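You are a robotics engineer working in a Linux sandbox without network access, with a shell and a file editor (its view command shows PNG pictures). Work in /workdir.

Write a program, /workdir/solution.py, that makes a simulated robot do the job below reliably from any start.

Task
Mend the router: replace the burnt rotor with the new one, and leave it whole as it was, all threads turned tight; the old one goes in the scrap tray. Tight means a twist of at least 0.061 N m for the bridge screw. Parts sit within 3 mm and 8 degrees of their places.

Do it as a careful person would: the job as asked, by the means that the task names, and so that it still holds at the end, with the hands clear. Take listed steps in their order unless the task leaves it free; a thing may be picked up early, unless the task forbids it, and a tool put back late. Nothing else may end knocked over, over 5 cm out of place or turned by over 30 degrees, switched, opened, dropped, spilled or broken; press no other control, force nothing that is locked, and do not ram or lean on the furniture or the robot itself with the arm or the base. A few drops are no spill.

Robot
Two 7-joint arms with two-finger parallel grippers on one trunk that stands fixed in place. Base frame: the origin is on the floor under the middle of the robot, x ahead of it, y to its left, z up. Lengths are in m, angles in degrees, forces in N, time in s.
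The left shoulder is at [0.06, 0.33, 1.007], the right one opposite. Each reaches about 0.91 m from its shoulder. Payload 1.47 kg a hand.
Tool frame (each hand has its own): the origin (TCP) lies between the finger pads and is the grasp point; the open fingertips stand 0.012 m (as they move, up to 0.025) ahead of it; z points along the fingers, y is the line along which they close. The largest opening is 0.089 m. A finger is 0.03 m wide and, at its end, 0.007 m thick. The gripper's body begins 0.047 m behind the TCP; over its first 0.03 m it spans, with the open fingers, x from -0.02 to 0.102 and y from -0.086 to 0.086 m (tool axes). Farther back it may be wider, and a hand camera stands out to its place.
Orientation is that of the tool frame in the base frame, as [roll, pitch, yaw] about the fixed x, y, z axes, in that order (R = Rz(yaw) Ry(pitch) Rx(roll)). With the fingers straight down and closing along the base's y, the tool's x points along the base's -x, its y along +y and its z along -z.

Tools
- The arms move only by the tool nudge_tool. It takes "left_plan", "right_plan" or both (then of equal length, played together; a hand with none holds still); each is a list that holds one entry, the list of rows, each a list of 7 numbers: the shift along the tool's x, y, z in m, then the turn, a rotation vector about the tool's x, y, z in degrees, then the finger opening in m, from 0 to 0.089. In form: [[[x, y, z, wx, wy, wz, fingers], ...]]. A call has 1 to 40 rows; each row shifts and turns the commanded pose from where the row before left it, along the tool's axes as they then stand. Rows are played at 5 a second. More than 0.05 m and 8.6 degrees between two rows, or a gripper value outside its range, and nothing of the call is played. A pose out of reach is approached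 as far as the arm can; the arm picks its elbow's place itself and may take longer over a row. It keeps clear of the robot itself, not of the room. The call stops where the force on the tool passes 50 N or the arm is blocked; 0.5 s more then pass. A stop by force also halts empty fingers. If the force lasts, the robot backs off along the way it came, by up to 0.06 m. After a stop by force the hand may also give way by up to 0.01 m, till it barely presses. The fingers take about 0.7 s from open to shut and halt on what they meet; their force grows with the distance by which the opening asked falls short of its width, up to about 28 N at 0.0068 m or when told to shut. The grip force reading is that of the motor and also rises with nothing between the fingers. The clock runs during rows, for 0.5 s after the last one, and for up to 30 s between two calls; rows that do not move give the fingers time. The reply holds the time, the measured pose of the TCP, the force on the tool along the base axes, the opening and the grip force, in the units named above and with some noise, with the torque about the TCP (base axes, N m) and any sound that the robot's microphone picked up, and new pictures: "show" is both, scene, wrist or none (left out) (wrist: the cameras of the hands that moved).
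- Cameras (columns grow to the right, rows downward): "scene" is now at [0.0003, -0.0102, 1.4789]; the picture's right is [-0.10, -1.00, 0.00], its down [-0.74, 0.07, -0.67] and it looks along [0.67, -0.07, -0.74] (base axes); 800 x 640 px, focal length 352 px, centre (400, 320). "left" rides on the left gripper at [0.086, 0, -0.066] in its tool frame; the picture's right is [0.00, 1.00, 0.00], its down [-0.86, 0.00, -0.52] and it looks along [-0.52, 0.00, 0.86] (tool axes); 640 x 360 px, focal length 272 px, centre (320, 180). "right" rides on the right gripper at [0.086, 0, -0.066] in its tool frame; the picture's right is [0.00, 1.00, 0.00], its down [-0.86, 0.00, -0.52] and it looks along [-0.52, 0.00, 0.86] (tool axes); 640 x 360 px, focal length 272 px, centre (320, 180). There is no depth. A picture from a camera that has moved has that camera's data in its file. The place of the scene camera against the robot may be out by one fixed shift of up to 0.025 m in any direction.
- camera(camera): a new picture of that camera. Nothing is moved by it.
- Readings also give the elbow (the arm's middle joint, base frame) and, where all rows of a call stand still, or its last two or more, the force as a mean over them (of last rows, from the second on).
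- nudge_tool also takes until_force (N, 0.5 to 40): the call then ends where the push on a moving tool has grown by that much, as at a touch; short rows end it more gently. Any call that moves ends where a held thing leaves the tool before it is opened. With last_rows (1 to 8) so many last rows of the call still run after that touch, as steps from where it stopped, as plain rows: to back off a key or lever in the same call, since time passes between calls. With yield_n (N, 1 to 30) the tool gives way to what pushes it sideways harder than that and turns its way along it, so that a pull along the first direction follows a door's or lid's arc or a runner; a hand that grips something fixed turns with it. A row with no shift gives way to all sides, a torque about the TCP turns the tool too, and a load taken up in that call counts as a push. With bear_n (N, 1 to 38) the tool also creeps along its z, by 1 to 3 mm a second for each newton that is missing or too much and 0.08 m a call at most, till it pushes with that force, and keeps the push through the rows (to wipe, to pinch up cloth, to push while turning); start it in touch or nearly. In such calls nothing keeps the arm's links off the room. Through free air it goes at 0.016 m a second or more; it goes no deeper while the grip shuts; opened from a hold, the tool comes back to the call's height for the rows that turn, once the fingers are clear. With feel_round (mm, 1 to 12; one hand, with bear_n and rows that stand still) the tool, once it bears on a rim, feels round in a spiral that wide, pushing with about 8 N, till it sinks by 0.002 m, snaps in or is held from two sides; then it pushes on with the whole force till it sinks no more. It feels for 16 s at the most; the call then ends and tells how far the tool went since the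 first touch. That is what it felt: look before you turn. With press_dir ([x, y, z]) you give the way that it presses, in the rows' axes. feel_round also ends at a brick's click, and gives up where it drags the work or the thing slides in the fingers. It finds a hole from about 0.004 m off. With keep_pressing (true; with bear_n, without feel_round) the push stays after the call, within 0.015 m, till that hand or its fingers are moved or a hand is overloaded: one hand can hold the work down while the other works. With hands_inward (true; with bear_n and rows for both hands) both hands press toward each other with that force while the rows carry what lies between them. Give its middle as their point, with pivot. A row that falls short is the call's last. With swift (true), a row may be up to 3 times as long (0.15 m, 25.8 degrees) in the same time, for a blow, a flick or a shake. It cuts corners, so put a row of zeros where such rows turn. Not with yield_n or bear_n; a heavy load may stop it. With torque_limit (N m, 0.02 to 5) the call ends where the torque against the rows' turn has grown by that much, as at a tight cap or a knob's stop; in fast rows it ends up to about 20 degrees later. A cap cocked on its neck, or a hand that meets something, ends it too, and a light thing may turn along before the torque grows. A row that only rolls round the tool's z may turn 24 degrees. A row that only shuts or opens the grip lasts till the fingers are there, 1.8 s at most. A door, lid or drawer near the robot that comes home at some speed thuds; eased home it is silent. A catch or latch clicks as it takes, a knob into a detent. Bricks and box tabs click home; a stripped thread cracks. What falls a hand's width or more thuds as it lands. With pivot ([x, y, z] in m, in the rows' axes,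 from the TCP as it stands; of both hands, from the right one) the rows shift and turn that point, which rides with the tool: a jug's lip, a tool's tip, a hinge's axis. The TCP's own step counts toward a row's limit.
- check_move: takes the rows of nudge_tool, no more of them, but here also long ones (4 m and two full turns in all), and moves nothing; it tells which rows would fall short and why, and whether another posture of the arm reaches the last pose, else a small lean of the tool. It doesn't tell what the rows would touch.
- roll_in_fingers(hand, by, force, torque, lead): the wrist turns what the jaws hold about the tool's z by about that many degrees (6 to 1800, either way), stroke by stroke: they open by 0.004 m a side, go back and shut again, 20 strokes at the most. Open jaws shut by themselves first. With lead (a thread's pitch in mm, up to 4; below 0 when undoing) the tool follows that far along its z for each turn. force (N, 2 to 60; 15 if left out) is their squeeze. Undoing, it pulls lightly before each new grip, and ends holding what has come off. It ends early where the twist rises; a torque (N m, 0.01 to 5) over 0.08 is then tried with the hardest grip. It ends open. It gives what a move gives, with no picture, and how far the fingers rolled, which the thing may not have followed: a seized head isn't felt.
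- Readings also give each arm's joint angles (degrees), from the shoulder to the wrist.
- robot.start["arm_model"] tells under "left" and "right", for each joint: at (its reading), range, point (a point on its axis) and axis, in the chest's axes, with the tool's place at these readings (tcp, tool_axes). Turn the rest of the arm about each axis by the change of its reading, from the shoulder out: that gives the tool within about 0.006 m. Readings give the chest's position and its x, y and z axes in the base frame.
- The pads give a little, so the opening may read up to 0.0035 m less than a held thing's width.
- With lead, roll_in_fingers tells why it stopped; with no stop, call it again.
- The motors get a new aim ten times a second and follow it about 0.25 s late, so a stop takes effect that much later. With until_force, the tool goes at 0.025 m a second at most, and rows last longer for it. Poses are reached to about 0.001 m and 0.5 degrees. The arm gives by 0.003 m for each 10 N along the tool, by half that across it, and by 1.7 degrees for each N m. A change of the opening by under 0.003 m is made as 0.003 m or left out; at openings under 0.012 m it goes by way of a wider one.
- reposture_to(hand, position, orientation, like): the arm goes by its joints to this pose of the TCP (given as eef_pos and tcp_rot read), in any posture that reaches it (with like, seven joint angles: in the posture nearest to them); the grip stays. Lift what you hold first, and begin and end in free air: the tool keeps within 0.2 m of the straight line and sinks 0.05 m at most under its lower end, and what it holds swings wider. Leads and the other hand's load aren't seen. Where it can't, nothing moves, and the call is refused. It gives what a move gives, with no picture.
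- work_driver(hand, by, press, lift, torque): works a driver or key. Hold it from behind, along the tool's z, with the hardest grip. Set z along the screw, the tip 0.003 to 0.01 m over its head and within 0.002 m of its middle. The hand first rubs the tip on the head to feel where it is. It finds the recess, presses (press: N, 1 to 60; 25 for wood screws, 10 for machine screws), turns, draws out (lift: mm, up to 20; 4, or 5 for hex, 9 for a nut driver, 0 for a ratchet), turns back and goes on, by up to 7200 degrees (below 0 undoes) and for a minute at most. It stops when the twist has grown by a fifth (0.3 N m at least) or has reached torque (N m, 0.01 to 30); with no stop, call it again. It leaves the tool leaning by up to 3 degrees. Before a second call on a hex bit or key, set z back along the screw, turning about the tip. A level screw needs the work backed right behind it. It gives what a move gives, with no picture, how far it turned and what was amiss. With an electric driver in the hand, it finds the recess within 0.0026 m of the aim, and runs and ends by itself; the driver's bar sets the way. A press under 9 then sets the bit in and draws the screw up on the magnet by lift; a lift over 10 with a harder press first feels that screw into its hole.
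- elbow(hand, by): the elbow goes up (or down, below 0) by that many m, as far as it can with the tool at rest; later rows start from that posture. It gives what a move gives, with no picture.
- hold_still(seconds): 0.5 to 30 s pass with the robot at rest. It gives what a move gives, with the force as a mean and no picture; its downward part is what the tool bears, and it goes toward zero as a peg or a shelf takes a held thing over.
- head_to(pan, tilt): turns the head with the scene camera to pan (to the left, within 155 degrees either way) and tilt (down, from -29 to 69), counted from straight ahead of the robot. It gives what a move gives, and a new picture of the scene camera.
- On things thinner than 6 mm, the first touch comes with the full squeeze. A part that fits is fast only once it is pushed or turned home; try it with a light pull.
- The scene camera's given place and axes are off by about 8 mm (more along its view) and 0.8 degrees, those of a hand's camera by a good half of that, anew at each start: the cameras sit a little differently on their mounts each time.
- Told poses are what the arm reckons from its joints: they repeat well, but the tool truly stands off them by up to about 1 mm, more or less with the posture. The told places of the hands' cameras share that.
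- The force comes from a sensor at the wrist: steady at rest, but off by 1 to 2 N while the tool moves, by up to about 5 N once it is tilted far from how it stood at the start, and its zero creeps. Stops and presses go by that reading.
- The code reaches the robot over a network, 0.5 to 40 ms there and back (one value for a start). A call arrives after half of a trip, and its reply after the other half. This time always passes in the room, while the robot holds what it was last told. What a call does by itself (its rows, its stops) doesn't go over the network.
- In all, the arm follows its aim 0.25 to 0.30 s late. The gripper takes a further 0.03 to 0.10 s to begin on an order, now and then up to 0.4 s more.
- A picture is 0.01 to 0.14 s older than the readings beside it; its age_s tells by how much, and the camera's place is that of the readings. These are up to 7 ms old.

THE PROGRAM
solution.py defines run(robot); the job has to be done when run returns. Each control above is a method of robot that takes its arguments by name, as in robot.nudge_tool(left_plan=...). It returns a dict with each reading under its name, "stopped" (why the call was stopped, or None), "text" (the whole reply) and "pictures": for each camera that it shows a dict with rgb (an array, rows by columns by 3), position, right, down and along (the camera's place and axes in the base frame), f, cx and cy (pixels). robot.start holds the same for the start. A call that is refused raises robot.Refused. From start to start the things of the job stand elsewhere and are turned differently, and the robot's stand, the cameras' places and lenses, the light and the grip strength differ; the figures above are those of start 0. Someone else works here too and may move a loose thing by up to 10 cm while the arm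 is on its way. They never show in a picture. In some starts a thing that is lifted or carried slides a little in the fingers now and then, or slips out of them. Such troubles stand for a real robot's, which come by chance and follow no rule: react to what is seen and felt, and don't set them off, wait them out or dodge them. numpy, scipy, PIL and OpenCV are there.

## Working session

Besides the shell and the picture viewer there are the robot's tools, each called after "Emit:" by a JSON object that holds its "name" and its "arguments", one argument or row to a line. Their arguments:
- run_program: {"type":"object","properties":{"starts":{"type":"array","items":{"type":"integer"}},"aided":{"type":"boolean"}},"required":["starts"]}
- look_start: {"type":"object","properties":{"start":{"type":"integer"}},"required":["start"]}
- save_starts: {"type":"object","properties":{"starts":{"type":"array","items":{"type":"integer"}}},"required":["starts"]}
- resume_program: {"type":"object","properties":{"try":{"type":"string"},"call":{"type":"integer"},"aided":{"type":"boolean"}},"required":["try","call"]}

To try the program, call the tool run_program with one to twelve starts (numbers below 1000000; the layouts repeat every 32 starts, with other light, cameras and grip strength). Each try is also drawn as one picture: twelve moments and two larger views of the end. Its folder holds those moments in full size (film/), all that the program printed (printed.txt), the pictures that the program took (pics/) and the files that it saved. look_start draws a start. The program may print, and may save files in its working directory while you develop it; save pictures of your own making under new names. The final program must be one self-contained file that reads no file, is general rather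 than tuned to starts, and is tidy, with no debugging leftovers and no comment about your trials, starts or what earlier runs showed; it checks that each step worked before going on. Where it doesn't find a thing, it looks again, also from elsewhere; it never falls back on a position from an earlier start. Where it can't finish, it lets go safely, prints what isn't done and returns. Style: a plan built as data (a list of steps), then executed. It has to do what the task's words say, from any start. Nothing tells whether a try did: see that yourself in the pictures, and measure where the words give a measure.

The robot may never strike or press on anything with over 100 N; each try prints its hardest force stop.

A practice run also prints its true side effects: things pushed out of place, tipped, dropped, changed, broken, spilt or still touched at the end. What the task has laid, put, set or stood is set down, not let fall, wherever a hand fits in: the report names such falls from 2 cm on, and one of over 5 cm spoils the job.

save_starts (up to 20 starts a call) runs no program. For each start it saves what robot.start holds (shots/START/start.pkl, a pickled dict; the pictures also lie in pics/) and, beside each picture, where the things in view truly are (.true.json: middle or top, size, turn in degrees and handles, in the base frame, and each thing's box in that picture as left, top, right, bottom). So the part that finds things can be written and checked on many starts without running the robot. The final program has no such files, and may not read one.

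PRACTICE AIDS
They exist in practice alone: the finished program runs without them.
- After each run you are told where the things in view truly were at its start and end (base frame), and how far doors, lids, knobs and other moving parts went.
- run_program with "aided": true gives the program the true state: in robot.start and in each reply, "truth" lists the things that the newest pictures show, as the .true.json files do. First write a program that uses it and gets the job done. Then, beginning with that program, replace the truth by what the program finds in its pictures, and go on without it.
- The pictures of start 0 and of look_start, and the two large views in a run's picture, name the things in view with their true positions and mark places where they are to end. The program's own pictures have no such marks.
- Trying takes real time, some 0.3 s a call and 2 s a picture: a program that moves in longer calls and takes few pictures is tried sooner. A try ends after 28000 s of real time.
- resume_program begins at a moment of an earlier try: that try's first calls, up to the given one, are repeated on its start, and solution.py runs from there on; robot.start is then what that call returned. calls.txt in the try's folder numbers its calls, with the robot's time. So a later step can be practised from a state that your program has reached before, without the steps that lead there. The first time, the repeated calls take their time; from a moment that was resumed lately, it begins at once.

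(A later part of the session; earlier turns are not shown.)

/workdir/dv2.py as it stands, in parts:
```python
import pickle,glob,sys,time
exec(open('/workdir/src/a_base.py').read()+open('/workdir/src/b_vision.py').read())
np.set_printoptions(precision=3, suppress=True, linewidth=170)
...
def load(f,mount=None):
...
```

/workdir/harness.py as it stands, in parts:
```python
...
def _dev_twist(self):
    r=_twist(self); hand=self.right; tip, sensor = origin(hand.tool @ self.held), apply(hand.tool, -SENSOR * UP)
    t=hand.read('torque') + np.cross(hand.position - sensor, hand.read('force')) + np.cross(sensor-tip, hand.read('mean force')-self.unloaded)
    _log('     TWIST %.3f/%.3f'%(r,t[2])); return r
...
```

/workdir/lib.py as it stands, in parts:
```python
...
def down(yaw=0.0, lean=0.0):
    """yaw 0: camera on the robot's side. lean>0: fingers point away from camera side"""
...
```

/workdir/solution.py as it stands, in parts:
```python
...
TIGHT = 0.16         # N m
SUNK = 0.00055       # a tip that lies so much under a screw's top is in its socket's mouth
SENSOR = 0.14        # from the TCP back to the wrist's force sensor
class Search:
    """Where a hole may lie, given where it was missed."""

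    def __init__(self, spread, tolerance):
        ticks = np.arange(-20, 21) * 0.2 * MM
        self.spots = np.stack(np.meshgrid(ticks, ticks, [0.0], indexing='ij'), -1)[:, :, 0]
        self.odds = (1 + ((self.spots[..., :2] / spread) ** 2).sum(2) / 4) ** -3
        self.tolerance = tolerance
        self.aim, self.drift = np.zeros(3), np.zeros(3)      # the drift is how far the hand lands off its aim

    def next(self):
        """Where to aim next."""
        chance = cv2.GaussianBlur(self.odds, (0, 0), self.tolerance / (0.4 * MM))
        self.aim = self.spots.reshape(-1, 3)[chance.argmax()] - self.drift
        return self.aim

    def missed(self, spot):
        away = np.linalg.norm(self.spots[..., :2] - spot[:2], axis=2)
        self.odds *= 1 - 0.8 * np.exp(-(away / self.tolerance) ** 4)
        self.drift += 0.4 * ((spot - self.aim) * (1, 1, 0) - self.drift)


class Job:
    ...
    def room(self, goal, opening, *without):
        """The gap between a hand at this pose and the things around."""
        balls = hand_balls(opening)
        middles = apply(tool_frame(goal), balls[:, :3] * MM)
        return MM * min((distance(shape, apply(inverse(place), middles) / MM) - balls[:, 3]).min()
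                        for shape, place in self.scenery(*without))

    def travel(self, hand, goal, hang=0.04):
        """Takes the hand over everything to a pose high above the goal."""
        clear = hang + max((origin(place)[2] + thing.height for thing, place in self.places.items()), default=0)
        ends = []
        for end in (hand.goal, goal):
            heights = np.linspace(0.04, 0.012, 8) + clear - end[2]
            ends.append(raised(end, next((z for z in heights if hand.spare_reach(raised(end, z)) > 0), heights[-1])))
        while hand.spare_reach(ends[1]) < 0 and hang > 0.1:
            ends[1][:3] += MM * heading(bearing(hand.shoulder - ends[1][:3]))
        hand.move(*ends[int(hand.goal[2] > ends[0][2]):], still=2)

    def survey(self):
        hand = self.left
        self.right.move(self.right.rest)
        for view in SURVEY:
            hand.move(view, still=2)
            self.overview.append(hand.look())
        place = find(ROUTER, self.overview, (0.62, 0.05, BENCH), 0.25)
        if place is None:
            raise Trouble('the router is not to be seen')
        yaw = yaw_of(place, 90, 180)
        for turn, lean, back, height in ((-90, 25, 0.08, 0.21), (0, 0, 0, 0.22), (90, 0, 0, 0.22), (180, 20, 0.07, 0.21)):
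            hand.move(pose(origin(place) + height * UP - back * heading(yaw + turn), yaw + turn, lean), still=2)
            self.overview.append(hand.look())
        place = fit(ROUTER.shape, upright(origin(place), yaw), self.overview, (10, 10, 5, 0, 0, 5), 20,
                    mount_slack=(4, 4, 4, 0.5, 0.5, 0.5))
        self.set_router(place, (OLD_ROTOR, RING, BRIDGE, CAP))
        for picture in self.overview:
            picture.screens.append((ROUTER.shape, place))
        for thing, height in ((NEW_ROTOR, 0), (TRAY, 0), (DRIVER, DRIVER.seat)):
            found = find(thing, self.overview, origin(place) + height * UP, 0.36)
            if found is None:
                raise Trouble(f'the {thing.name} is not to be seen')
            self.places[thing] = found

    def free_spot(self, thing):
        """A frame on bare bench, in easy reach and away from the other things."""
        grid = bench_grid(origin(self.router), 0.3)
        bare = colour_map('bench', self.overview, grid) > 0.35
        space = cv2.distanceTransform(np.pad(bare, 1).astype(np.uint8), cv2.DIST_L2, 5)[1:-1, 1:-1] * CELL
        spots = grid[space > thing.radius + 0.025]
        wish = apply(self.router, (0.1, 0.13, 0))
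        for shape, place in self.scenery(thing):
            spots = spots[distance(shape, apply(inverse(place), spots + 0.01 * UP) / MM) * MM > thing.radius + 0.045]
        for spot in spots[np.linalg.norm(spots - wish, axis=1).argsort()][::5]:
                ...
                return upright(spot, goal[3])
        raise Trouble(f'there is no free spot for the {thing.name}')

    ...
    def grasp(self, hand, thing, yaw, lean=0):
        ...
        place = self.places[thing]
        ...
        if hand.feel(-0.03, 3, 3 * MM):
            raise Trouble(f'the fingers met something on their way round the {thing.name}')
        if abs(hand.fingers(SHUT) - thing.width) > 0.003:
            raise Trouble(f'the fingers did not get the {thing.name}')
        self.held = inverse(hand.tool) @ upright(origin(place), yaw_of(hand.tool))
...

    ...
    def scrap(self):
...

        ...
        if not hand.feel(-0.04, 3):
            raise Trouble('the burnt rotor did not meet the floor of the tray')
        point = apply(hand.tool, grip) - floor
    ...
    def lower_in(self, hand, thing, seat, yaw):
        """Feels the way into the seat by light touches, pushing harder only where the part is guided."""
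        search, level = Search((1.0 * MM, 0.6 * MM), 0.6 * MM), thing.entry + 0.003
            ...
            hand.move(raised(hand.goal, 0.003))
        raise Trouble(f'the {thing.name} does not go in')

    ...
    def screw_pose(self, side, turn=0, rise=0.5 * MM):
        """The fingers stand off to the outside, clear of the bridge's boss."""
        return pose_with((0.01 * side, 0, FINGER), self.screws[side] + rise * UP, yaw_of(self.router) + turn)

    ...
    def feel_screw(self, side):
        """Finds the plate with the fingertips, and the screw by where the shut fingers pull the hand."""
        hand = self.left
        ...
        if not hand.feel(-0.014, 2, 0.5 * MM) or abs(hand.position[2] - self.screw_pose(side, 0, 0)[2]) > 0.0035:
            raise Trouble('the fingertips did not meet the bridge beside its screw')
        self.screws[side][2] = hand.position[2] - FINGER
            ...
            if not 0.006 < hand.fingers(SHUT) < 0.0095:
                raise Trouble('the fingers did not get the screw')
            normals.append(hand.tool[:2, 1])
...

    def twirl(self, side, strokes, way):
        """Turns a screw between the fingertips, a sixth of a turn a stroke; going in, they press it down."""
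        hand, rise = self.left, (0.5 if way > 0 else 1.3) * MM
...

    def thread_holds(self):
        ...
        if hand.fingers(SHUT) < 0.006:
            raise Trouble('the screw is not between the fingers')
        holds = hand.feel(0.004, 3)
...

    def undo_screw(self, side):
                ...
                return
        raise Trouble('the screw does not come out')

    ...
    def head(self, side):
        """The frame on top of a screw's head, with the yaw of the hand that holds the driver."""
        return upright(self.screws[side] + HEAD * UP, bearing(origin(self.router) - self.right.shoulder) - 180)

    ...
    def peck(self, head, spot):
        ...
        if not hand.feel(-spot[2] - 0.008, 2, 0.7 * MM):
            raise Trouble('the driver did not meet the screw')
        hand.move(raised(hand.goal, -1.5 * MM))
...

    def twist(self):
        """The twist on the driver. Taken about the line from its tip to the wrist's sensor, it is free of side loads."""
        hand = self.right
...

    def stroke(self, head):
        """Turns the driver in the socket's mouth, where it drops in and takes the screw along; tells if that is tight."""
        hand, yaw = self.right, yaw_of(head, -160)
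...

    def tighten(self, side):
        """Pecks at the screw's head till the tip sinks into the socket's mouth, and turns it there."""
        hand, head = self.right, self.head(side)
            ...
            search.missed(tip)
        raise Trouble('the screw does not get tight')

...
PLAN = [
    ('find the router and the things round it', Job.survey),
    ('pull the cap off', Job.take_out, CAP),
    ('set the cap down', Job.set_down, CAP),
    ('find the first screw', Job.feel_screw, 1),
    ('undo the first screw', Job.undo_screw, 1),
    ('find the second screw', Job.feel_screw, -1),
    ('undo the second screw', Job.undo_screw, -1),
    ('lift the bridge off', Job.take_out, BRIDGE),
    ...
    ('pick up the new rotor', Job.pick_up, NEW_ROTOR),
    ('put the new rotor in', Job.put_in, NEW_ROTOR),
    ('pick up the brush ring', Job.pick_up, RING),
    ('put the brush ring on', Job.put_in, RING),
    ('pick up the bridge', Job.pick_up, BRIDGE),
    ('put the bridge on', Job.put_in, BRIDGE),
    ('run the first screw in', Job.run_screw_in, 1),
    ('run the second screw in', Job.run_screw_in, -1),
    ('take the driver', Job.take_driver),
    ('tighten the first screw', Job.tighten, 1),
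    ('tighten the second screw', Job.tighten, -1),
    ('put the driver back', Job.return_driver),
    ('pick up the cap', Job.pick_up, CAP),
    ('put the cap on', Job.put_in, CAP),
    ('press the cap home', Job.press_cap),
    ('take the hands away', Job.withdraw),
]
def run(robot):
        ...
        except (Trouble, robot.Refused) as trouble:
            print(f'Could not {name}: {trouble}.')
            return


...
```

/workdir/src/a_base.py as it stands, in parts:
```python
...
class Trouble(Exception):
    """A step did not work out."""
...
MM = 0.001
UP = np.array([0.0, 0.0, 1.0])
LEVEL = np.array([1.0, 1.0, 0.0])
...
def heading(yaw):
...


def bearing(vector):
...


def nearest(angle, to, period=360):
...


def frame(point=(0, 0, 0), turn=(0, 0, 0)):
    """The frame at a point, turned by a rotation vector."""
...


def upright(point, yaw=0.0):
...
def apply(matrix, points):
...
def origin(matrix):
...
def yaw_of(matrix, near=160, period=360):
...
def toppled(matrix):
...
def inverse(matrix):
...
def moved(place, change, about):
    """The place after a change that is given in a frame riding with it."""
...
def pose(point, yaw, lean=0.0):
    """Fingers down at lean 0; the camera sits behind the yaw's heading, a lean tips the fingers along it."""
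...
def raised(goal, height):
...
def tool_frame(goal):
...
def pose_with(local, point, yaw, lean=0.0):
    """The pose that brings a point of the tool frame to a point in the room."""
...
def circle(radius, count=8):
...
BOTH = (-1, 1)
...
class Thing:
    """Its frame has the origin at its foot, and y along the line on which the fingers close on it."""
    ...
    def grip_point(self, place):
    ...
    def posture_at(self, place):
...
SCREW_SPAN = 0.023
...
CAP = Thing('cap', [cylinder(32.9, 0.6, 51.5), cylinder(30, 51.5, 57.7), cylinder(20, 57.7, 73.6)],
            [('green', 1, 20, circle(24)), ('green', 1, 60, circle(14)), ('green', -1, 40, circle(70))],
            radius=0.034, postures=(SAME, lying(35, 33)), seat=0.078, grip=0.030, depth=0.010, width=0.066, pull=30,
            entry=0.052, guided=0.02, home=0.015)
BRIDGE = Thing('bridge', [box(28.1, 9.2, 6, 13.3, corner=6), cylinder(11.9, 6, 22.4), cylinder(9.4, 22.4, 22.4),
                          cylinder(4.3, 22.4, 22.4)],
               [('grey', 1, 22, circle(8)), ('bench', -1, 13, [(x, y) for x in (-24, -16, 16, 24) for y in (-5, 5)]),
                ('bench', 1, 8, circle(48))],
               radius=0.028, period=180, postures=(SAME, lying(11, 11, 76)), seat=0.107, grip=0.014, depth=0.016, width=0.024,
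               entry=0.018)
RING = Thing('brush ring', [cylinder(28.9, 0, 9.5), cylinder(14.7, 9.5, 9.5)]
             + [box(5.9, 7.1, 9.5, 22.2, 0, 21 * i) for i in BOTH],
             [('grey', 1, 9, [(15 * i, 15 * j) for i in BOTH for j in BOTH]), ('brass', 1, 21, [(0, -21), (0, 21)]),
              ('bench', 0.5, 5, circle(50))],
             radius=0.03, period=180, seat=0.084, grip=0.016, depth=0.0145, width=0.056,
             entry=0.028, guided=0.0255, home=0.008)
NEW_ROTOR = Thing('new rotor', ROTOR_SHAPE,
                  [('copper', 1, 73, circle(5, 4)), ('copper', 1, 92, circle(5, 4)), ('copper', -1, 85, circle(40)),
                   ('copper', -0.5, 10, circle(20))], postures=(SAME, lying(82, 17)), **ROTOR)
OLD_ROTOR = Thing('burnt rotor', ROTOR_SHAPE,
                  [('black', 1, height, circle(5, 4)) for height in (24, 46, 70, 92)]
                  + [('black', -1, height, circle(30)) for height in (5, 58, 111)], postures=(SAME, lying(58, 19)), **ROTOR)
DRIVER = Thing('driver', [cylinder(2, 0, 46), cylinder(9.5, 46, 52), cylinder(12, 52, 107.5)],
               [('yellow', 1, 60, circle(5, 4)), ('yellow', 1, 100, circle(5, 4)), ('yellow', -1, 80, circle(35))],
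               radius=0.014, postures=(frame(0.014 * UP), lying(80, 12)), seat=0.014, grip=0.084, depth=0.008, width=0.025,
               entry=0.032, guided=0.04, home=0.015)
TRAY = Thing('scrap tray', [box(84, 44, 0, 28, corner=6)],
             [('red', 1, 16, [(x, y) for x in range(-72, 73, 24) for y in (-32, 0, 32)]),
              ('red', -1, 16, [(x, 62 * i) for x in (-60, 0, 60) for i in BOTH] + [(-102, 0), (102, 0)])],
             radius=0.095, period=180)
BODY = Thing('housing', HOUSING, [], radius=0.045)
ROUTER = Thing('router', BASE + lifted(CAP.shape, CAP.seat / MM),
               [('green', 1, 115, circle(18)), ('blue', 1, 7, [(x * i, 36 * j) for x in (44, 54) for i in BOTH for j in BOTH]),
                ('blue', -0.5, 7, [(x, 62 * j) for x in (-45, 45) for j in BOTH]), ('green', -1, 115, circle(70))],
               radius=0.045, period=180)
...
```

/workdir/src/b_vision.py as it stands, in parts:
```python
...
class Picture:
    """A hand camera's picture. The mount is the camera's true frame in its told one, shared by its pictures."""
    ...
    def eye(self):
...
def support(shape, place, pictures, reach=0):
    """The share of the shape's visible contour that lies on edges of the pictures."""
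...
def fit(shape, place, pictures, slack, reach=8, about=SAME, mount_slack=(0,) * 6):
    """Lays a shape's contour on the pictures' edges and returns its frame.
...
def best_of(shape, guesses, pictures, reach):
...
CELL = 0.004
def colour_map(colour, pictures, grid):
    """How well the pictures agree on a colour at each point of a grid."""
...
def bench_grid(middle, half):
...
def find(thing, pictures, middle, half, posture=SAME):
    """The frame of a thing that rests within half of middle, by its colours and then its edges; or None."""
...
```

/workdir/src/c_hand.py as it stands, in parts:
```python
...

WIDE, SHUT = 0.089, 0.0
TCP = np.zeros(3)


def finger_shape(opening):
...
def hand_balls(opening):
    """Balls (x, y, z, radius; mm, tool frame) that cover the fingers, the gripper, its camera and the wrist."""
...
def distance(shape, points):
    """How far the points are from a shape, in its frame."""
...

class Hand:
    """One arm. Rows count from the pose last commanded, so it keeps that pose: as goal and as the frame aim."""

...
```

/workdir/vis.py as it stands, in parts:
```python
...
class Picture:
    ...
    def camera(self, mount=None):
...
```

```bash
cd /workdir && python - <<'EOF'
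p='src/c_hand.py'; s=open(p).read()
head=s[:s.index('class Hand:')]
head=head.replace("""WIDE, SHUT = 0.089, 0.0
TCP = np.zeros(3)
""","""WIDE, SHUT = 0.089, 0.0
FINGER = 0.025       # from the TCP to the tips of shut fingers
""")
body='''def pads_frame(thing, held):
    """In the tool's frame: midway between the pads, with z along the held thing and y along the closing line."""
    across, _, along = held[:3, 2]
    return frame(thing.grip_point(held) * (1, 0, 1), (0, np.degrees(np.arctan2(across, along)), 0))


class Hand:
    """One arm. Rows count from the pose last commanded, so it keeps that pose: as goal and as the frame aim."""

    def __init__(self, robot, side):
        self.robot, self.side, self.reply = robot, side, robot.start
        sign = 1 if side == 'left' else -1
        self.shoulder = np.array([0.06, 0.33 * sign, 1.007])
        self.middle_yaw = 160 * sign
        self.rest = pose((0.3, 0.42 * sign - 0.04, 1.08), 0)
        self.mount = self.close_mount = np.eye(4)      # the camera's, for the bench and for the load
        self.load = self.held = None                   # the carried thing, and its frame in the tool's
        self.opening, self.heard = WIDE, ''
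        self.goal = pose(self.position, self.middle_yaw + sign * self.read('joint angles')[6])
        self.resync()

    def read(self, name):
        return np.array(self.reply[f'{self.side}_{name}'], float)

    @property
    def position(self):
        return self.read('eef_pos')

    @property
    def tool(self):
        return frame(self.position, Rotation.from_euler('xyz', self.read('tcp_rot'), True).as_rotvec(True))

    @property
    def carried(self):
        return self.tool @ self.held

    @property
    def hang(self):
        """How far the fingers or the load may reach down under the TCP."""
        return max(0.04, np.linalg.norm(origin(self.held)) if self.load else 0)

    @property
    def upright_lean(self):
        """The lean at which the load stands upright."""
        across, _, along = self.held[:3, 2]
        return np.degrees(np.arctan2(-across, -along))

    def carry_pose(self, point, yaw):
        """The pose that stands the load upright on a point."""
        return pose_with(origin(self.held), point, nearest(yaw, self.middle_yaw), self.upright_lean)

    def offset(self, place):
        """Where the load's foot is in a frame."""
        return origin(inverse(place) @ self.carried)

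    def resync(self):
        self.aim = self.tool
        yaw, fingers = yaw_of(self.aim, self.goal[3]), self.aim[:3, 2]
        self.goal = pose(self.position, yaw, np.degrees(np.arctan2(fingers @ heading(yaw), -fingers[2])))

    def spare_reach(self, goal):
        """How much farther the arm could stretch at this pose."""
        x, y, z = apply(inverse(tool_frame(goal)), self.shoulder)
        return 0.645 - np.hypot(np.hypot(x, y) - 0.076, z + 0.247)

    def within_reach(self, goal, spare=0.0):
        """The pose, drawn in toward the shoulder as far as the reach asks for."""
        inward = np.r_[heading(bearing(self.shoulder - goal[:3])), 0, 0]
        poses = (goal + way * inward for way in np.arange(0, 0.4, MM))
        return next((near for near in poses if self.spare_reach(near) >= spare), goal)

    def row(self, goal, opening=None):
        self.goal = goal
        self.opening = self.opening if opening is None else opening
        step = inverse(self.aim) @ tool_frame(goal)
        shift, turn = origin(step).round(4), Rotation.from_matrix(step[:3, :3]).as_rotvec(True).round(2)
        self.aim = self.aim @ frame(shift, turn)
        return [*shift.tolist(), *turn.tolist(), float(self.opening)]

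    def rows(self, goal, step):
        """Rows along the straight way to the goal, drawn in where it leaves the reach."""
        way = goal - self.goal
        count = int(np.linalg.norm(way[:3]) / step + np.linalg.norm(way[3:]) / 8.3 - 1e-6) + 1
        spare = min(self.spare_reach(self.goal), self.spare_reach(goal), 0.01) - MM
        return [self.row(self.within_reach(between, spare)) for between in np.linspace(self.goal, goal, count + 1)[1:]]

    def play(self, rows, **options):
        """Plays the rows and tells whether a touch that was asked for ended them."""
        for first in range(0, len(rows), 40):
            self.reply = self.robot.nudge_tool(**{f'{self.side}_plan': [rows[first:first + 40]]}, **options)
            self.heard += str(self.reply.get('heard') or '')
            stop = self.reply['stopped']
            if stop and 'as much as was asked' in stop:
                return True
            if stop:
                raise Trouble(stop)
            if self.load and self.read('opening') < 0.003:
                raise Trouble(f'the {self.load.name} has slipped from the fingers')
        return False

    def move(self, *goals, step=0.04, still=1):
        for _ in range(2):
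            rows = [row for goal in goals for row in self.rows(goal, step)]
            self.play(rows + [self.row(self.goal) for _ in range(still)])
            if np.linalg.norm(apply(self.tool - self.aim, 0.1 * np.eye(4, 3)), axis=1).max() < 0.004:
                return
            self.resync()
            goals = goals[-1:]
        raise Trouble(f'the {self.side} hand fell short of its goal')

    def feel(self, rise, force, step=MM):
        """Goes straight up or down till the force has grown by so much, and tells whether it has."""
        touched = self.play(self.rows(raised(self.goal, rise), step), until_force=force)
        if touched:
            self.goal = raised(self.goal, self.position[2] - self.goal[2])
            self.aim[2, 3] = self.goal[2]
        return touched

    def fingers(self, opening):
        """Opens or shuts the fingers and returns the opening that they reach."""
        self.play([self.row(self.goal, opening) for _ in range(4)])
        return self.read('opening')

    def let_go(self, gap=0.018):
        self.load = None
        self.fingers(min(self.read('opening') + gap, WIDE))

    def look(self, screens=(), mount=None):
        shot = self.robot.camera(camera=self.side)['pictures'][self.side]
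        fingers = finger_shape(self.read('opening')), self.tool
        return Picture(shot, self.mount if mount is None else mount, [fingers, *screens])


'''
open(p,'w').write(head+body)
EOF
cat > src/d_job.py <<'EOF'
# ---------------------------------------------------------------- the job

BENCH = 0.74
SURVEY = [pose((x, y, 1.08), 9, 15)
          for x, y in ((0.42, 0.22), (0.42, -0.08), (0.3, 0.07), (0.55, 0.1), (0.42, 0.45), (0.3, -0.25))]
PLATE = 0.1203       # from the bench to the top of the bridge's plate
HEAD = 0.0047        # from there to the top of a screw that is home
PITCH = 0.0007
SCREW_GAP = 0.013    # the opening that clears a screw's head
SWING = 48           # how far the driver is turned to either side
TIGHT = 0.16         # N m
SUNK = 0.00055       # a tip that lies so much under a screw's top is in its socket's mouth
SENSOR = 0.14        # from the TCP back to the wrist's force sensor
TRIES = 8


class Search:
    """Where a hole may lie, given where it was missed."""

    def __init__(self, spread, tolerance):
        ticks = np.arange(-20, 21) * 0.2 * MM
        self.spots = np.stack(np.meshgrid(ticks, ticks, [0.0], indexing='ij'), -1)[:, :, 0]
        self.odds = (1 + ((self.spots[..., :2] / spread) ** 2).sum(2) / 4) ** -3
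        self.tolerance = tolerance
        self.aim, self.drift = np.zeros(3), np.zeros(3)      # the drift is how far the hand lands off its aim

    def next(self):
        """Where to aim next."""
        chance = cv2.GaussianBlur(self.odds, (0, 0), self.tolerance / (0.4 * MM))
        self.aim = self.spots.reshape(-1, 3)[chance.argmax()] - self.drift
        return self.aim

    def missed(self, spot):
        away = np.linalg.norm(self.spots[..., :2] - spot[:2], axis=2)
        self.odds *= 1 - 0.8 * np.exp(-(away / self.tolerance) ** 4)
        self.drift += 0.4 * ((spot - self.aim) * LEVEL - self.drift)


class Job:
    """What is known of the bench, and the steps. Each step starts from what is known, so it can be tried anew."""

    def __init__(self, robot):
        self.left, self.right = Hand(robot, 'left'), Hand(robot, 'right')
        self.places = {}      # the frame of each thing that rests somewhere
        self.traces = {}      # the point where a thing was last, when it has gone from there
        self.seats = {}       # the frame of each part, and of the driver, when it is in its place
        self.screws = {}      # for each side, the point where its screw enters the bridge
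        self.overview = []

    # ------------------------------------------------------------ the lie of the land

    @property
    def router(self):
        return self.places[BODY]

    def set_router(self, place, parts):
        self.places[BODY] = place
        self.seats.update({part: place @ frame(part.seat * UP) for part in (OLD_ROTOR, NEW_ROTOR, RING, BRIDGE, CAP)})
        self.places.update({part: self.seats[part] for part in parts})

    def on_bench(self, point):
        return point * LEVEL + origin(self.router) * UP

    def hand_for(self, thing):
        return self.right if thing is DRIVER else self.left

    def scenery(self, *without):
        loads = {hand.load: hand.carried for hand in (self.left, self.right) if hand.load}
        return [(thing.shape, place) for thing, place in {**self.places, **loads}.items() if thing not in without]

    def room(self, goal, opening, *without):
        """The gap between a hand at this pose and the things around."""
        balls = hand_balls(opening)
        middles = apply(tool_frame(goal), balls[:, :3] * MM)
        return MM * min((distance(shape, apply(inverse(place), middles) / MM) - balls[:, 3]).min()
                        for shape, place in self.scenery(*without))

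    def free_spot(self, thing):
        """A point of bare bench, in easy reach and away from the other things."""
        grid = bench_grid(origin(self.router), 0.3)
        bare = colour_map('bench', self.overview, grid) > 0.35
        space = cv2.distanceTransform(np.pad(bare, 1).astype(np.uint8), cv2.DIST_L2, 5)[1:-1, 1:-1] * CELL
        spots = grid[space > thing.radius + 0.025]
        for shape, place in self.scenery(thing):
            spots = spots[distance(shape, apply(inverse(place), spots + 0.01 * UP) / MM) * MM > thing.radius + 0.045]
        wish = apply(self.router, (0.1, 0.13, 0))
        for spot in spots[np.linalg.norm(spots - wish, axis=1).argsort()][::5]:
            goal = pose(spot + (thing.grip + thing.depth) * UP, yaw_of(self.router))
            if self.left.spare_reach(raised(goal, 0.2)) > 0.01 and self.room(goal, WIDE, thing) > 0.03:
                return spot
        raise Trouble(f'there is no free spot for the {thing.name}')

    def travel(self, hand, goal):
        """Takes the hand over everything to a pose high above the goal."""
        tops = [origin(place)[2] + thing.height for thing, place in self.places.items() if not toppled(place)]
        clear = max([BENCH + 0.13, *tops]) + hand.hang
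        ends = []
        for end in (hand.goal, goal):
            poses = [raised(end, clear + margin - end[2]) for margin in np.linspace(0.04, 0.012, 8)]
            ends.append(next((high for high in poses if hand.spare_reach(high) > 0), hand.within_reach(poses[-1])))
        hand.move(*ends[int(hand.goal[2] > ends[0][2]):], still=2)

    def withdraw(self, *hands):
        for hand in hands or (self.left, self.right):
            if not np.allclose(hand.goal, hand.rest):
                self.travel(hand, hand.rest) if hand.goal[2] < 1 else None
                hand.move(hand.rest)

    # ------------------------------------------------------------ finding things

    def look_round(self, point, *without):
        """Pictures of a point of the bench from four sides."""
        hand, pictures = self.left, []
        self.withdraw(self.right)
        for yaw, lean, back in ((10, 25, 0.08), (100, 0, 0), (190, 0, 0), (280, 20, 0.07)):
            view = pose(point + (0.18 + hand.hang - lean * 4e-4) * UP - back * heading(yaw), yaw, lean)
            view = hand.within_reach(view, 0.01)
            hand.move(raised(hand.goal, max(view[2] - hand.goal[2], 0)), view, still=2)
            pictures.append(hand.look(self.scenery(*without)))
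        return pictures

    def survey(self):
        """Finds the router from afar and then from close by, which also puts the camera's mount right."""
        hand, pictures = self.left, []
        self.places.clear()
        self.withdraw(self.right)
        for view in SURVEY:
            hand.move(view, still=2)
            pictures.append(hand.look())
            place = find(ROUTER, pictures, (0.62, 0.05, BENCH), 0.25) if len(pictures) > 1 else None
            if place is not None:
                break
        else:
            raise Trouble('the router is not to be seen')
        pictures += self.look_round(origin(place))
        place = fit(ROUTER.shape, upright(origin(place), yaw_of(place, 90, 180)), pictures, (10, 10, 5, 0, 0, 5), 20,
                    mount_slack=(4, 4, 4, 0.5, 0.5, 0.5))
        self.set_router(place, (OLD_ROTOR, RING, BRIDGE, CAP))
        for picture in pictures:
            picture.screens.append((ROUTER.shape, place))
        self.overview = pictures
        for thing in (NEW_ROTOR, TRAY, DRIVER):
            self.traces[thing] = origin(place)
            found = find(thing, pictures, origin(place), 0.36, thing.postures[0])
            self.places[thing] = self.locate(thing) if found is None else found
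        rack = origin(self.places[DRIVER])
        self.places[DRIVER] = self.seats[DRIVER] = upright(rack, bearing(origin(place) - self.right.shoulder) - 180)

    def locate(self, thing):
        """Looks for a thing that has gone: over its seat and on the bench, standing or toppled."""
        for shift in [(0, 0), *circle(0.15, 4)]:
            point = self.on_bench(self.traces[thing] + (*shift, 0))
            pictures = self.look_round(point, TRAY)
            guesses = [find(thing, pictures, point, 0.25, posture) for posture in thing.postures]
            if thing in self.seats:
                stack = [frame(rise * UP) @ self.seats[thing] for rise in np.arange(0, thing.entry + 0.004, 0.002)]
                guesses.append(best_of(thing.shape, stack, pictures, 1))
            guesses = [guess for guess in guesses if guess is not None]
            guesses += [fit(thing.shape, guess, pictures, (3, 3, 3, 6, 6, 3 * bool(thing.period))) for guess in guesses]
            scores = [support(thing.shape, guess, pictures, 1) - 0.03 * (2 * number >= len(guesses))
                      for number, guess in enumerate(guesses)]
            if max(scores, default=0) > 0.28:
                return guesses[np.argmax(scores)]
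        raise Trouble(f'the {thing.name} is not to be seen')

    def lose(self, thing):
        self.traces[thing] = origin(self.places.pop(thing))

    def rests(self, thing):
        """Whether a thing is out of the hand; one that has gone is looked for."""
        if thing not in self.places and self.hand_for(thing).load is not thing:
            self.places[thing] = self.locate(thing)
        return thing in self.places

    def off_seat(self, thing):
        """How far a resting thing is to the side of its seat, and over it."""
        x, y, z = origin(inverse(self.seats[thing]) @ self.places[thing])
        return np.hypot(x, y), z

    def refind(self, thing, half):
        """Looks whether a thing still lies on the bench where it was, and notes where it is."""
        last, posture = self.places[thing], thing.posture_at(self.places[thing])
        ground = last @ inverse(posture)
        place = find(thing, [self.left.look(self.scenery(thing))], self.on_bench(origin(ground)), half, posture)
        if place is None:
            self.lose(thing)
            raise Trouble(f'the {thing.name} has gone')
        if not toppled(place):
            place = upright(origin(place), yaw_of(place, yaw_of(last), 180) if thing.period else yaw_of(last))
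        way = np.linalg.norm(thing.grip_point(place - last)[:2])
        if way > 0.003 or thing is NEW_ROTOR:
            self.places[thing] = place
        if way > 0.012:
            raise Trouble(f'the {thing.name} has moved')

    # ------------------------------------------------------------ taking things

    def grip_pose(self, thing, place, yaw, lean):
        """The pose that has the pads on a thing, with the fingertips over the bench."""
        point, tilt = thing.grip_point(place), np.radians(lean)
        tips = point[2] - (FINGER - thing.depth) * np.cos(tilt) - 0.015 * abs(np.sin(tilt))
        goal = pose_with(thing.depth * UP, point, nearest(yaw, self.hand_for(thing).middle_yaw), lean)
        return raised(goal, max(origin(self.router)[2] + 0.002 - tips, 0))

    def approach(self, thing):
        """The pose in which to take a thing where it rests."""
        hand, place = self.hand_for(thing), self.places[thing]
        yaw, stands = yaw_of(place), [place @ frame(0.1 * UP)]
        if toppled(place):
            top = bearing(place[:3, 2])
            ways, stands = [(top, -60), (top, -45), (top, -30), (top + 180, 30), (top + 180, 20)], []
        elif thing is DRIVER:
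            ways = [(yaw_of(self.seats[DRIVER]), lean) for lean in range(-20, -65, -5)]
            stands = [place @ frame(0.15 * UP)]
            stands += [self.head(side) @ frame(turn=SWING * i * UP) for side in BOTH for i in BOTH]
        elif thing not in ROTORS:
            ways = [(yaw, 0), (yaw + 180, 0)]
        elif self.off_seat(thing)[0] < 0.02:
            ways = [(yaw_of(self.router), 0)]
        else:
            ways = [(yaw_of(self.router) + turn, lean) for lean in (0, 12, 24, 36) for turn in sorted(range(-90, 200, 15), key=abs)]

        def merit(number):
            way, lean = ways[number]
            goal = self.grip_pose(thing, place, way, lean)
            goals = [goal] + [self.grip_pose(thing, stand, way + yaw_of(stand) - yaw, lean) for stand in stands]
            reach = min(min(map(hand.spare_reach, goals)), (172 - abs(goal[3] - hand.middle_yaw)) * MM, 0.01)
            return 3 * reach + min(self.room(goal, thing.width + 0.02, thing), 0.02) - 0.01 * number / len(ways)

        return self.grip_pose(thing, place, *ways[max(range(len(ways)), key=merit)])

    def take(self, thing):
        """Gets a thing into the hand from wherever it is, lifts it clear and returns that hand."""
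        hand = self.hand_for(thing)
        if not self.rests(thing):
            return hand
        self.withdraw(self.left if hand is self.right else self.right)
        fallen, loose = toppled(self.places[thing]), hand is self.left and self.off_seat(thing)[0] > 0.06
        width = 2 * thing.radius if fallen and thing.period else thing.width
        hover = 0.03 + thing.height - thing.grip
        hand.opening = min(width + 0.02, WIDE)
        self.travel(hand, self.approach(thing))
        if loose:
            self.refind(thing, 0.13)
        hand.move(raised(self.approach(thing), hover), still=2)
        if loose:
            self.refind(thing, 0.02)
            hand.move(raised(self.approach(thing), hover - 0.003))
        self.grasp(hand, thing, width)
        self.lift(hand, thing.entry + 0.008)
        if fallen and thing not in ROTORS:
            self.put_in(thing) if thing is DRIVER else self.set_down(hand)
            return self.take(thing)
        return hand

    def grasp(self, hand, thing, width):
        """Comes down round a thing and shuts the fingers on it; a picture then tells how it looks in the hand."""
        place, goal = self.places[thing], self.approach(thing)
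        self.lose(thing)
        if hand.feel(goal[2] - hand.goal[2], 3, 3 * MM):
            raise Trouble(f'the fingers met something on their way round the {thing.name}')
        if abs(hand.fingers(SHUT) - width) > 0.003:
            raise Trouble(f'the fingers did not get the {thing.name}')
        held = inverse(hand.tool) @ place
        pads = pads_frame(thing, held)
        hand.load, hand.held = thing, pads @ upright(-thing.grip * UP, nearest(0, yaw_of(inverse(pads) @ held), 90))
        hand.heard, hand.close_mount = '', hand.mount.copy()
        if hand is self.left:
            picture = hand.look(self.scenery(thing), hand.close_mount)
            fit(thing.shape, hand.carried, [picture], (0,) * 6, mount_slack=(2, 2, 2, 0, 0, 0))

    def lift(self, hand, height):
        """Draws the load up; where it catches, eases it down and tries again a little to the side."""
        thing, start = hand.load, hand.goal
        search, axes = Search((1.2 * MM, 0.4 * MM), 0.8 * MM), upright((0, 0, 0), start[3])
        for _ in range(12):
            if not hand.feel(start[2] + height - hand.goal[2], thing.pull, 4 * MM):
                return
            search.missed(apply(inverse(axes), hand.position - start[:3]))
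            eased = raised(start, max(hand.goal[2] - start[2] - 0.004, 0))
            hand.move(raised(hand.goal, eased[2] - hand.goal[2]), eased + np.r_[apply(axes, search.next()), 0, 0])
        hand.feel(start[2] - hand.goal[2], 4)
        hand.let_go()
        raise Trouble(f'the {thing.name} does not come free')

    def look_in_hand(self, hand):
        """Follows a load that has slid or swivelled between the pads."""
        if hand is self.right:
            return
        thing, place, picture = hand.load, hand.carried, hand.look(self.scenery(hand.load), hand.close_mount)
        pads = inverse(hand.held) @ pads_frame(thing, hand.held)
        swivels = range(-90, 91, 5) if thing in ROTORS else (0,)
        guesses = [moved(place, frame(turn=(0, swivel, 0)) @ frame(slide * MM * UP), pads)
                   for slide in range(-24, 7, 3) for swivel in swivels]
        seen = fit(thing.shape, best_of(thing.shape, guesses, [picture], 1), [picture], (0, 0, 2, 0, 2, 0), 2, pads)
        change = inverse(place @ pads) @ seen @ pads
        better = support(thing.shape, seen, [picture]) > support(thing.shape, place, [picture])
        if better and abs(change[0, 2]) > 0.05:
            hand.held = inverse(hand.tool) @ seen
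        elif better and abs(change[2, 3]) > 0.0015:
            hand.held = hand.held @ frame(change[2, 3] * UP)

    # ------------------------------------------------------------ putting things

    def release(self, hand, place):
        """Lets go of the load, and makes sure by a picture that it stays there."""
        thing = hand.load
        self.places[thing] = place
        hand.let_go()
        hand.move(raised(hand.goal, 0.05), step=0.02, still=2)
        if support(thing.shape, place, [hand.look(self.scenery(thing))], 4 if hand is self.left else 12) < 0.25:
            self.lose(thing)
            raise Trouble(f'the {thing.name} did not stay where it was put')

    def carrying_yaw(self, hand, point):
        """The hand's yaw, along the router's, that stands the load on a point within reach and as it stood at first."""
        def merit(yaw):
            goal = hand.carry_pose(point + (hand.load.entry + 0.03) * UP, yaw)
            as_before = (tool_frame(goal) @ hand.held)[:3, 1] @ seat[:3, 1]
            return min(hand.spare_reach(goal), 0) + 1e-4 * as_before

        seat = self.seats[hand.load]
        return max((yaw_of(seat), yaw_of(seat) + 180), key=merit)

    def set_down(self, hand):
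        spot = self.free_spot(hand.load)
        yaw = self.carrying_yaw(hand, spot)
        self.travel(hand, hand.carry_pose(spot, yaw))
        self.look_in_hand(hand)
        hand.move(hand.carry_pose(spot + 0.025 * UP, yaw))
        if not hand.feel(-0.035, 2.5, 1.5 * MM):
            raise Trouble(f'the {hand.load.name} did not meet the bench')
        self.release(hand, upright(self.on_bench(origin(hand.carried)), yaw_of(hand.carried)))

    def set_aside(self, thing):
        if not (self.rests(thing) and self.off_seat(thing)[0] > 0.06):
            self.set_down(self.take(thing))

    def put_in(self, thing):
        """Feels the way into the seat by light touches, pushing harder only where the part is guided."""
        if self.rests(thing) and np.less(self.off_seat(thing), (0.003, thing.home)).all():
            return
        hand, point = self.take(thing), origin(self.seats[thing])
        self.travel(hand, hand.goal)
        if thing in ROTORS:
            self.look_in_hand(hand)
        yaw = self.carrying_yaw(hand, point)
        self.travel(hand, hand.carry_pose(point, yaw))
        self.look_in_hand(hand)
        seat, search, height = upright(point, yaw), Search((1.0 * MM, 0.6 * MM), 0.6 * MM), thing.entry + 0.015
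        for _ in range(30):
            above = hand.carry_pose(apply(seat, search.next() + height * UP), yaw)
            hand.move(raised(hand.goal, max(above[2] - hand.goal[2], 0)), above, step=0.02)
            hand.feel(-height - 0.005, 2)
            if 0.003 < hand.offset(seat)[2] < thing.guided:
                hand.feel(-hand.offset(seat)[2] - 0.005, 7)
            if hand.offset(seat)[2] > thing.home:
                self.look_in_hand(hand)
            if hand.offset(seat)[2] < thing.home:
                return self.release(hand, self.seats[thing])
            search.missed(hand.offset(seat))
            height = hand.offset(seat)[2] + 0.003
        raise Trouble(f'the {thing.name} does not go in')

    def press_cap(self):
        hand = self.left
        goal = pose(origin(self.seats[CAP]) + (CAP.height + FINGER) * UP, hand.goal[3])
        self.travel(hand, goal)
        hand.fingers(SHUT)
        for force in (25, 38):
            hand.move(raised(goal, 0.02))
            pressed = hand.feel(-0.045, force)
            if 'snap' in hand.heard:
                break
        if hand.position[2] > goal[2] + 0.005 or not (pressed or 'snap' in hand.heard):
            raise Trouble('the cap does not go home')
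        hand.move(raised(goal, 0.04))

    # ------------------------------------------------------------ the scrap tray

    def in_tray(self):
        x, y, z = apply(inverse(self.places[TRAY]) @ self.places[OLD_ROTOR], OLD_ROTOR.height / 2 * UP)
        return abs(x) < 0.06 and abs(y) < 0.035 and z < 0.035 and toppled(self.places[OLD_ROTOR])

    def laying(self, way, lean, tilt, foot=0.055):
        """The pose in which the burnt rotor slopes down to a point of the tray's floor, so far along a way."""
        hand, floor = self.left, origin(self.places[TRAY]) + 0.008 * UP
        point = floor + foot * heading(way) + OLD_ROTOR.grip * (np.cos(tilt) * UP - np.sin(tilt) * heading(way))
        return pose_with(OLD_ROTOR.grip_point(hand.held), point, nearest(way + 180, hand.middle_yaw), lean)

    def scrap(self):
        """Stands the burnt rotor's foot in the tray and lowers its head, letting it swivel between the pads."""
        self.rests(TRAY)
        if self.rests(OLD_ROTOR) and self.in_tray():
            return
        hand, flat = self.take(OLD_ROTOR), np.radians(80)
        self.travel(hand, hand.goal)
        self.look_in_hand(hand)

        def first_pose(way, lean):
            tilt = np.clip(hand.upright_lean - lean, 28, 75)
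            return self.laying(way, hand.upright_lean - tilt, np.radians(tilt))

        def merit(askew, end, lean):
            way = yaw_of(self.places[TRAY]) + end + askew
            first, last = first_pose(way, lean), self.laying(way, lean, flat)
            reach = min(hand.spare_reach(raised(first, 0.04)), hand.spare_reach(last), 0.01,
                        (172 - abs(last[3] - hand.middle_yaw)) * MM)
            return min(self.room(last, 0.032, TRAY, OLD_ROTOR), 0.03) + 3 * reach - 4e-4 * abs(askew) - 1e-4 * abs(lean + 28)

        askew, end, lean = max(product(range(-18, 19, 6), (0, 180), range(-56, 1, 14)), key=lambda way: merit(*way))
        way = yaw_of(self.places[TRAY]) + end + askew
        sides = (first_pose(way, lean) + np.r_[0.08 * heading(way + 90 * i), 0, 0] for i in BOTH)
        self.travel(hand, max(sides, key=hand.spare_reach))
        self.refind(TRAY, 0.13)
        self.travel(hand, first_pose(way, lean))
        hand.move(raised(first_pose(way, lean), 0.035))
        if not hand.feel(-0.05, 3, 1.5 * MM):
            raise Trouble('the burnt rotor did not meet the floor of the tray')
        point = OLD_ROTOR.grip_point(hand.carried) - origin(self.places[TRAY])
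        tilt = min(np.arccos(min((point[2] - 0.005) / OLD_ROTOR.grip, 1)), flat)
        foot, leans = point @ heading(way) + OLD_ROTOR.grip * np.sin(tilt), np.linspace(hand.goal[4], lean, 36)
        rows = [hand.row(self.laying(way, between, angle, np.interp(angle, (0.85, flat), (foot, 0.055))))
                for between, angle in zip(leans, np.linspace(tilt, flat, 36))]
        if hand.play(rows, until_force=12):
            hand.resync()
        self.traces[OLD_ROTOR] = origin(self.places[TRAY])
        hand.let_go(0.008)
        hand.move(raised(hand.goal, 0.08), step=0.02, still=2)
        place = find(OLD_ROTOR, [hand.look(self.scenery(TRAY))], self.traces[OLD_ROTOR], 0.045, OLD_ROTOR.postures[-1])
        self.places[OLD_ROTOR] = self.locate(OLD_ROTOR) if place is None else place
        if not self.in_tray():
            raise Trouble('the burnt rotor does not lie in the tray')

    # ------------------------------------------------------------ the screws, by hand

    def screw_pose(self, side, turn=0, rise=0.5 * MM):
        """The fingers stand off to the outside, clear of the bridge's boss."""
        return pose_with((0.01 * side, 0, FINGER), self.screws[side] + rise * UP, yaw_of(self.router) + turn)

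    def reach_screw(self, side, opening):
        hand, above = self.left, self.screw_pose(side, 0, 0.018)
        if np.linalg.norm(hand.position - above[:3]) > 0.1:
            self.travel(hand, above)
        hand.move(raised(hand.goal, max(above[2] - hand.goal[2], 0)))
        hand.opening = opening
        hand.move(above, still=3)

    def straddle(self, side):
        """Sets the fingertips on the bridge's plate to both sides of a screw, and notes the plate's height."""
        hand = self.left
        self.reach_screw(side, 0.016)
        if not hand.feel(-0.024, 2, 0.7 * MM) or abs(hand.position[2] - self.screw_pose(side, 0, 0)[2]) > 0.0035:
            raise Trouble('the fingertips did not meet the bridge beside its screw')
        return hand.position[2] - FINGER

    def feel_screw(self, side):
        """Finds the plate with the fingertips, and the screw by where the shut fingers pull the hand."""
        hand = self.left
        self.screws[side] = apply(self.router, (side * SCREW_SPAN, 0, PLATE))
        self.screws[side][2] = self.straddle(side)
        hand.opening = SCREW_GAP
        normals, offsets = [], []
        for turn in (-30, 30, -30, 30):
            hand.move(self.screw_pose(side, turn))
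            if not 0.006 < hand.fingers(SHUT) < 0.0095:
                raise Trouble('the fingers did not get the screw')
            normals.append(hand.tool[:2, 1])
            offsets.append(normals[-1] @ apply(hand.tool, (0.01 * side, 0, FINGER))[:2])
            hand.fingers(SCREW_GAP)
        self.screws[side][:2] = np.linalg.lstsq(normals, offsets, rcond=None)[0]
        if len(self.screws) == 2:
            middle = (self.screws[1] + self.screws[-1]) / 2 - PLATE * UP
            yaw = (bearing(self.screws[1] - self.screws[-1]) + yaw_of(self.router)) / 2
            self.set_router(upright(middle, yaw), (OLD_ROTOR, RING, BRIDGE))

    def twirl(self, side, strokes, way):
        """Turns a screw between the fingertips, a sixth of a turn a stroke; going in, they press it down."""
        hand, rise = self.left, (0.5 if way > 0 else 1.3) * MM
        hand.move(self.screw_pose(side, -30 * way, rise))
        rows = []
        for _ in range(strokes):
            rows += [hand.row(hand.goal, SHUT)]
            rows += [hand.row(self.screw_pose(side, turn * way)) for turn in (-10, 10, 30, 30)]
            rows += [hand.row(hand.goal, SCREW_GAP)]
            rows += [hand.row(self.screw_pose(side, turn * way, rise)) for turn in (10, -10, -30, -30)]
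        hand.play(rows, swift=True)

    def thread_holds(self):
        hand, start = self.left, self.left.goal
        if hand.fingers(SHUT) < 0.006:
            raise Trouble('the screw is not between the fingers')
        holds = hand.feel(0.007, 8) or hand.position[2] < start[2] + 0.002
        hand.move(start, step=MM)
        hand.fingers(SCREW_GAP)
        return holds

    def head_gap(self, side):
        """How far a screw's head stands off the bridge, by a touch on its top."""
        self.reach_screw(side, SHUT)
        if not self.left.feel(-0.016, 2, 0.7 * MM):
            raise Trouble('the screw is not in its hole')
        return self.left.position[2] - self.screw_pose(side, 0, HEAD)[2]

    def undo_screw(self, side):
        hand = self.left
        if hand.position[2] > self.screw_pose(side)[2] + 0.003:
            self.straddle(side)
            hand.fingers(SCREW_GAP)
        for strokes in (40, 8, 8):
            self.twirl(side, strokes, 1)
            if not self.thread_holds():
                return
        raise Trouble('the screw does not come out')

    def run_screw_in(self, side):
        for _ in range(3):
            gap = self.head_gap(side)
            if gap < 0.0004:
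                return
            self.straddle(side)
            self.left.fingers(SCREW_GAP)
            self.twirl(side, min(round(6 * gap / PITCH) + 3, 44), -1)
        raise Trouble('the screw does not go in')

    # ------------------------------------------------------------ the screws, with the driver

    def head(self, side):
        """The frame on top of a screw's head, with the yaw of the hand that holds the driver."""
        return upright(self.screws[side] + HEAD * UP, yaw_of(self.seats[DRIVER]))

    def peck(self, head, spot):
        """Presses the driver's tip on a spot of a screw's head; returns where it rests, and the force before."""
        hand = self.right
        above = hand.carry_pose(apply(head, spot), yaw_of(head) + SWING)
        hand.move(raised(hand.goal, max(above[2] - hand.goal[2], 0)), above, step=0.01, still=3)
        unloaded = hand.read('mean force')
        if not hand.feel(-spot[2] - 0.008, 2, 0.7 * MM):
            raise Trouble('the driver did not meet the screw')
        hand.move(raised(hand.goal, -1.5 * MM))
        return hand.offset(head), unloaded

    def twist(self):
        """The twist on the driver. Taken about the line from its tip to the wrist's sensor, it is free of side loads."""
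        hand = self.right
        tip, sensor = origin(hand.carried), apply(hand.tool, -SENSOR * UP)
        torque = hand.read('torque') + np.cross(hand.position - tip, hand.read('force'))
        return torque @ (sensor - tip) / (sensor - tip)[2]

    def stroke(self, head, unloaded):
        """Turns the driver in the socket's mouth, where it drops in and takes the screw along; tells if that is tight."""
        hand, spot = self.right, origin(self.right.carried)
        for turn in range(SWING - 6, -SWING - 1, -6):
            push = hand.read('force') - unloaded
            spot = np.r_[spot[:2] + 0.25 * MM * push[:2], origin(hand.carried)[2] - 1.8 * MM]
            hand.move(hand.carry_pose(spot, yaw_of(head) + turn), still=5)
            tight = self.twist() > TIGHT
            if tight:
                break
        hand.move(hand.carry_pose(spot + 1.8 * MM * UP, yaw_of(head) + turn + 6))
        return tight

    def tighten(self, side):
        """Pecks at the screw's head till the tip sinks into the socket's mouth, and turns it there."""
        hand, head = self.take(DRIVER), self.head(side)
        search = Search((1.1 * MM, 1.1 * MM), 0.75 * MM)
        self.travel(hand, hand.carry_pose(origin(head), yaw_of(head) + SWING))
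        low, high = sorted((self.peck(head, (0, 0.002 * i, 0.02))[0] for i in BOTH), key=lambda tip: tip[2])
        if SUNK < high[2] - low[2] < 0.0033:
            head = head @ frame(low * LEVEL)
        tops = [high[2]]
        for _ in range(30):
            top = max(tops[-3:])
            tip, unloaded = self.peck(head, search.next() + (top + 0.003) * UP)
            if tip[2] > top - SUNK:
                tops.append(tip[2])
            elif self.stroke(head, unloaded):
                self.screws[-side] += apply(head, tip * LEVEL) - origin(self.head(side))
                return hand.move(raised(hand.goal, 0.015), step=0.003)
            elif -0.0035 < hand.offset(head)[2] - top < -0.002:
                continue
            search.missed(tip)
        raise Trouble('the screw does not get tight')

    # ------------------------------------------------------------ troubles

    def back_off(self):
        """Notes a load that has gone, opens fingers that carry nothing, and lifts the hands clear."""
        for hand in (self.left, self.right):
            if np.allclose(hand.goal, hand.rest):
                continue
            hand.resync()
            load, hand.load = hand.load, None
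            if load and hand.fingers(SHUT) > 0.003:
                hand.load = load
            elif load:
                self.traces[load] = origin(hand.carried)
            elif hand.opening == SHUT:
                hand.let_go(0.008)
            if hand.spare_reach(raised(hand.goal, 0.04)) > 0:
                hand.feel(0.04, 10, 4 * MM)

    def give_up(self):
        """Puts down what the hands hold and takes them away."""
        if self.right.load:
            self.put_in(DRIVER)
        if self.left.load:
            self.set_down(self.left)
        self.withdraw()


PLAN = [
    ('find the router and the things round it', Job.survey),
    ('set the cap aside', Job.set_aside, CAP),
    ('find the first screw', Job.feel_screw, 1),
    ('undo the first screw', Job.undo_screw, 1),
    ('find the second screw', Job.feel_screw, -1),
    ('undo the second screw', Job.undo_screw, -1),
    ('set the bridge aside', Job.set_aside, BRIDGE),
    ('set the brush ring aside', Job.set_aside, RING),
    ('lay the burnt rotor in the scrap tray', Job.scrap),
    ('put the new rotor in', Job.put_in, NEW_ROTOR),
    ('put the brush ring on', Job.put_in, RING),
    ('put the bridge on', Job.put_in, BRIDGE),
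    ('run the first screw in', Job.run_screw_in, 1),
    ('run the second screw in', Job.run_screw_in, -1),
    ('tighten the first screw', Job.tighten, 1),
    ('tighten the second screw', Job.tighten, -1),
    ('put the driver back', Job.put_in, DRIVER),
    ('put the cap on', Job.put_in, CAP),
    ('press the cap home', Job.press_cap),
    ('take the hands away', Job.withdraw),
]


def attempt(job, refused, step, *arguments):
    """Tries a step till it works; returns None then, or else the last trouble."""
    for _ in range(TRIES):
        try:
            step(job, *arguments)
            return None
        except (Trouble, refused) as error:
            trouble = error
        with suppress(Trouble, refused):
            job.back_off()
    return trouble


def run(robot):
    job = Job(robot)
    for number, (name, *step) in enumerate(PLAN):
        trouble = attempt(job, robot.Refused, *step)
        if trouble:
            attempt(job, robot.Refused, Job.give_up)
            print(f'Could not {name}: {trouble}.')
            print('Not done:', '; '.join(entry[0] for entry in PLAN[number:]))
            return
    print('The router is mended.')
EOF
python - <<'EOF'
p='/workdir/src/a_base.py'; s=open(p).read()
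s=s.replace("DRIVER = Thing(","ROTORS = NEW_ROTOR, OLD_ROTOR\nDRIVER = Thing(")
open(p,'w').write(s)
EOF
grep -n "heard" -r runs/036_start47/calls.txt | head -3; python - <<'EOF'
import pickle,glob
d=pickle.load(open(sorted(glob.glob('/workdir/shots/*/start.pkl'))[0],'rb')); print([k for k in d])
EOF
```

```text
['stopped', 'text', 'time_s', 'left_eef_pos', 'left_tcp_rot', 'left_force', 'left_torque', 'left_opening', 'left_grip_force', 'left_joint angles', 'left_elbow', 'right_eef_pos', 'right_tcp_rot', 'right_force', 'right_torque', 'right_opening', 'right_grip_force', 'right_joint angles', 'right_elbow', 'chest position', 'chest axes', 'head pan, tilt', 'pictures', 'arm_model']
```

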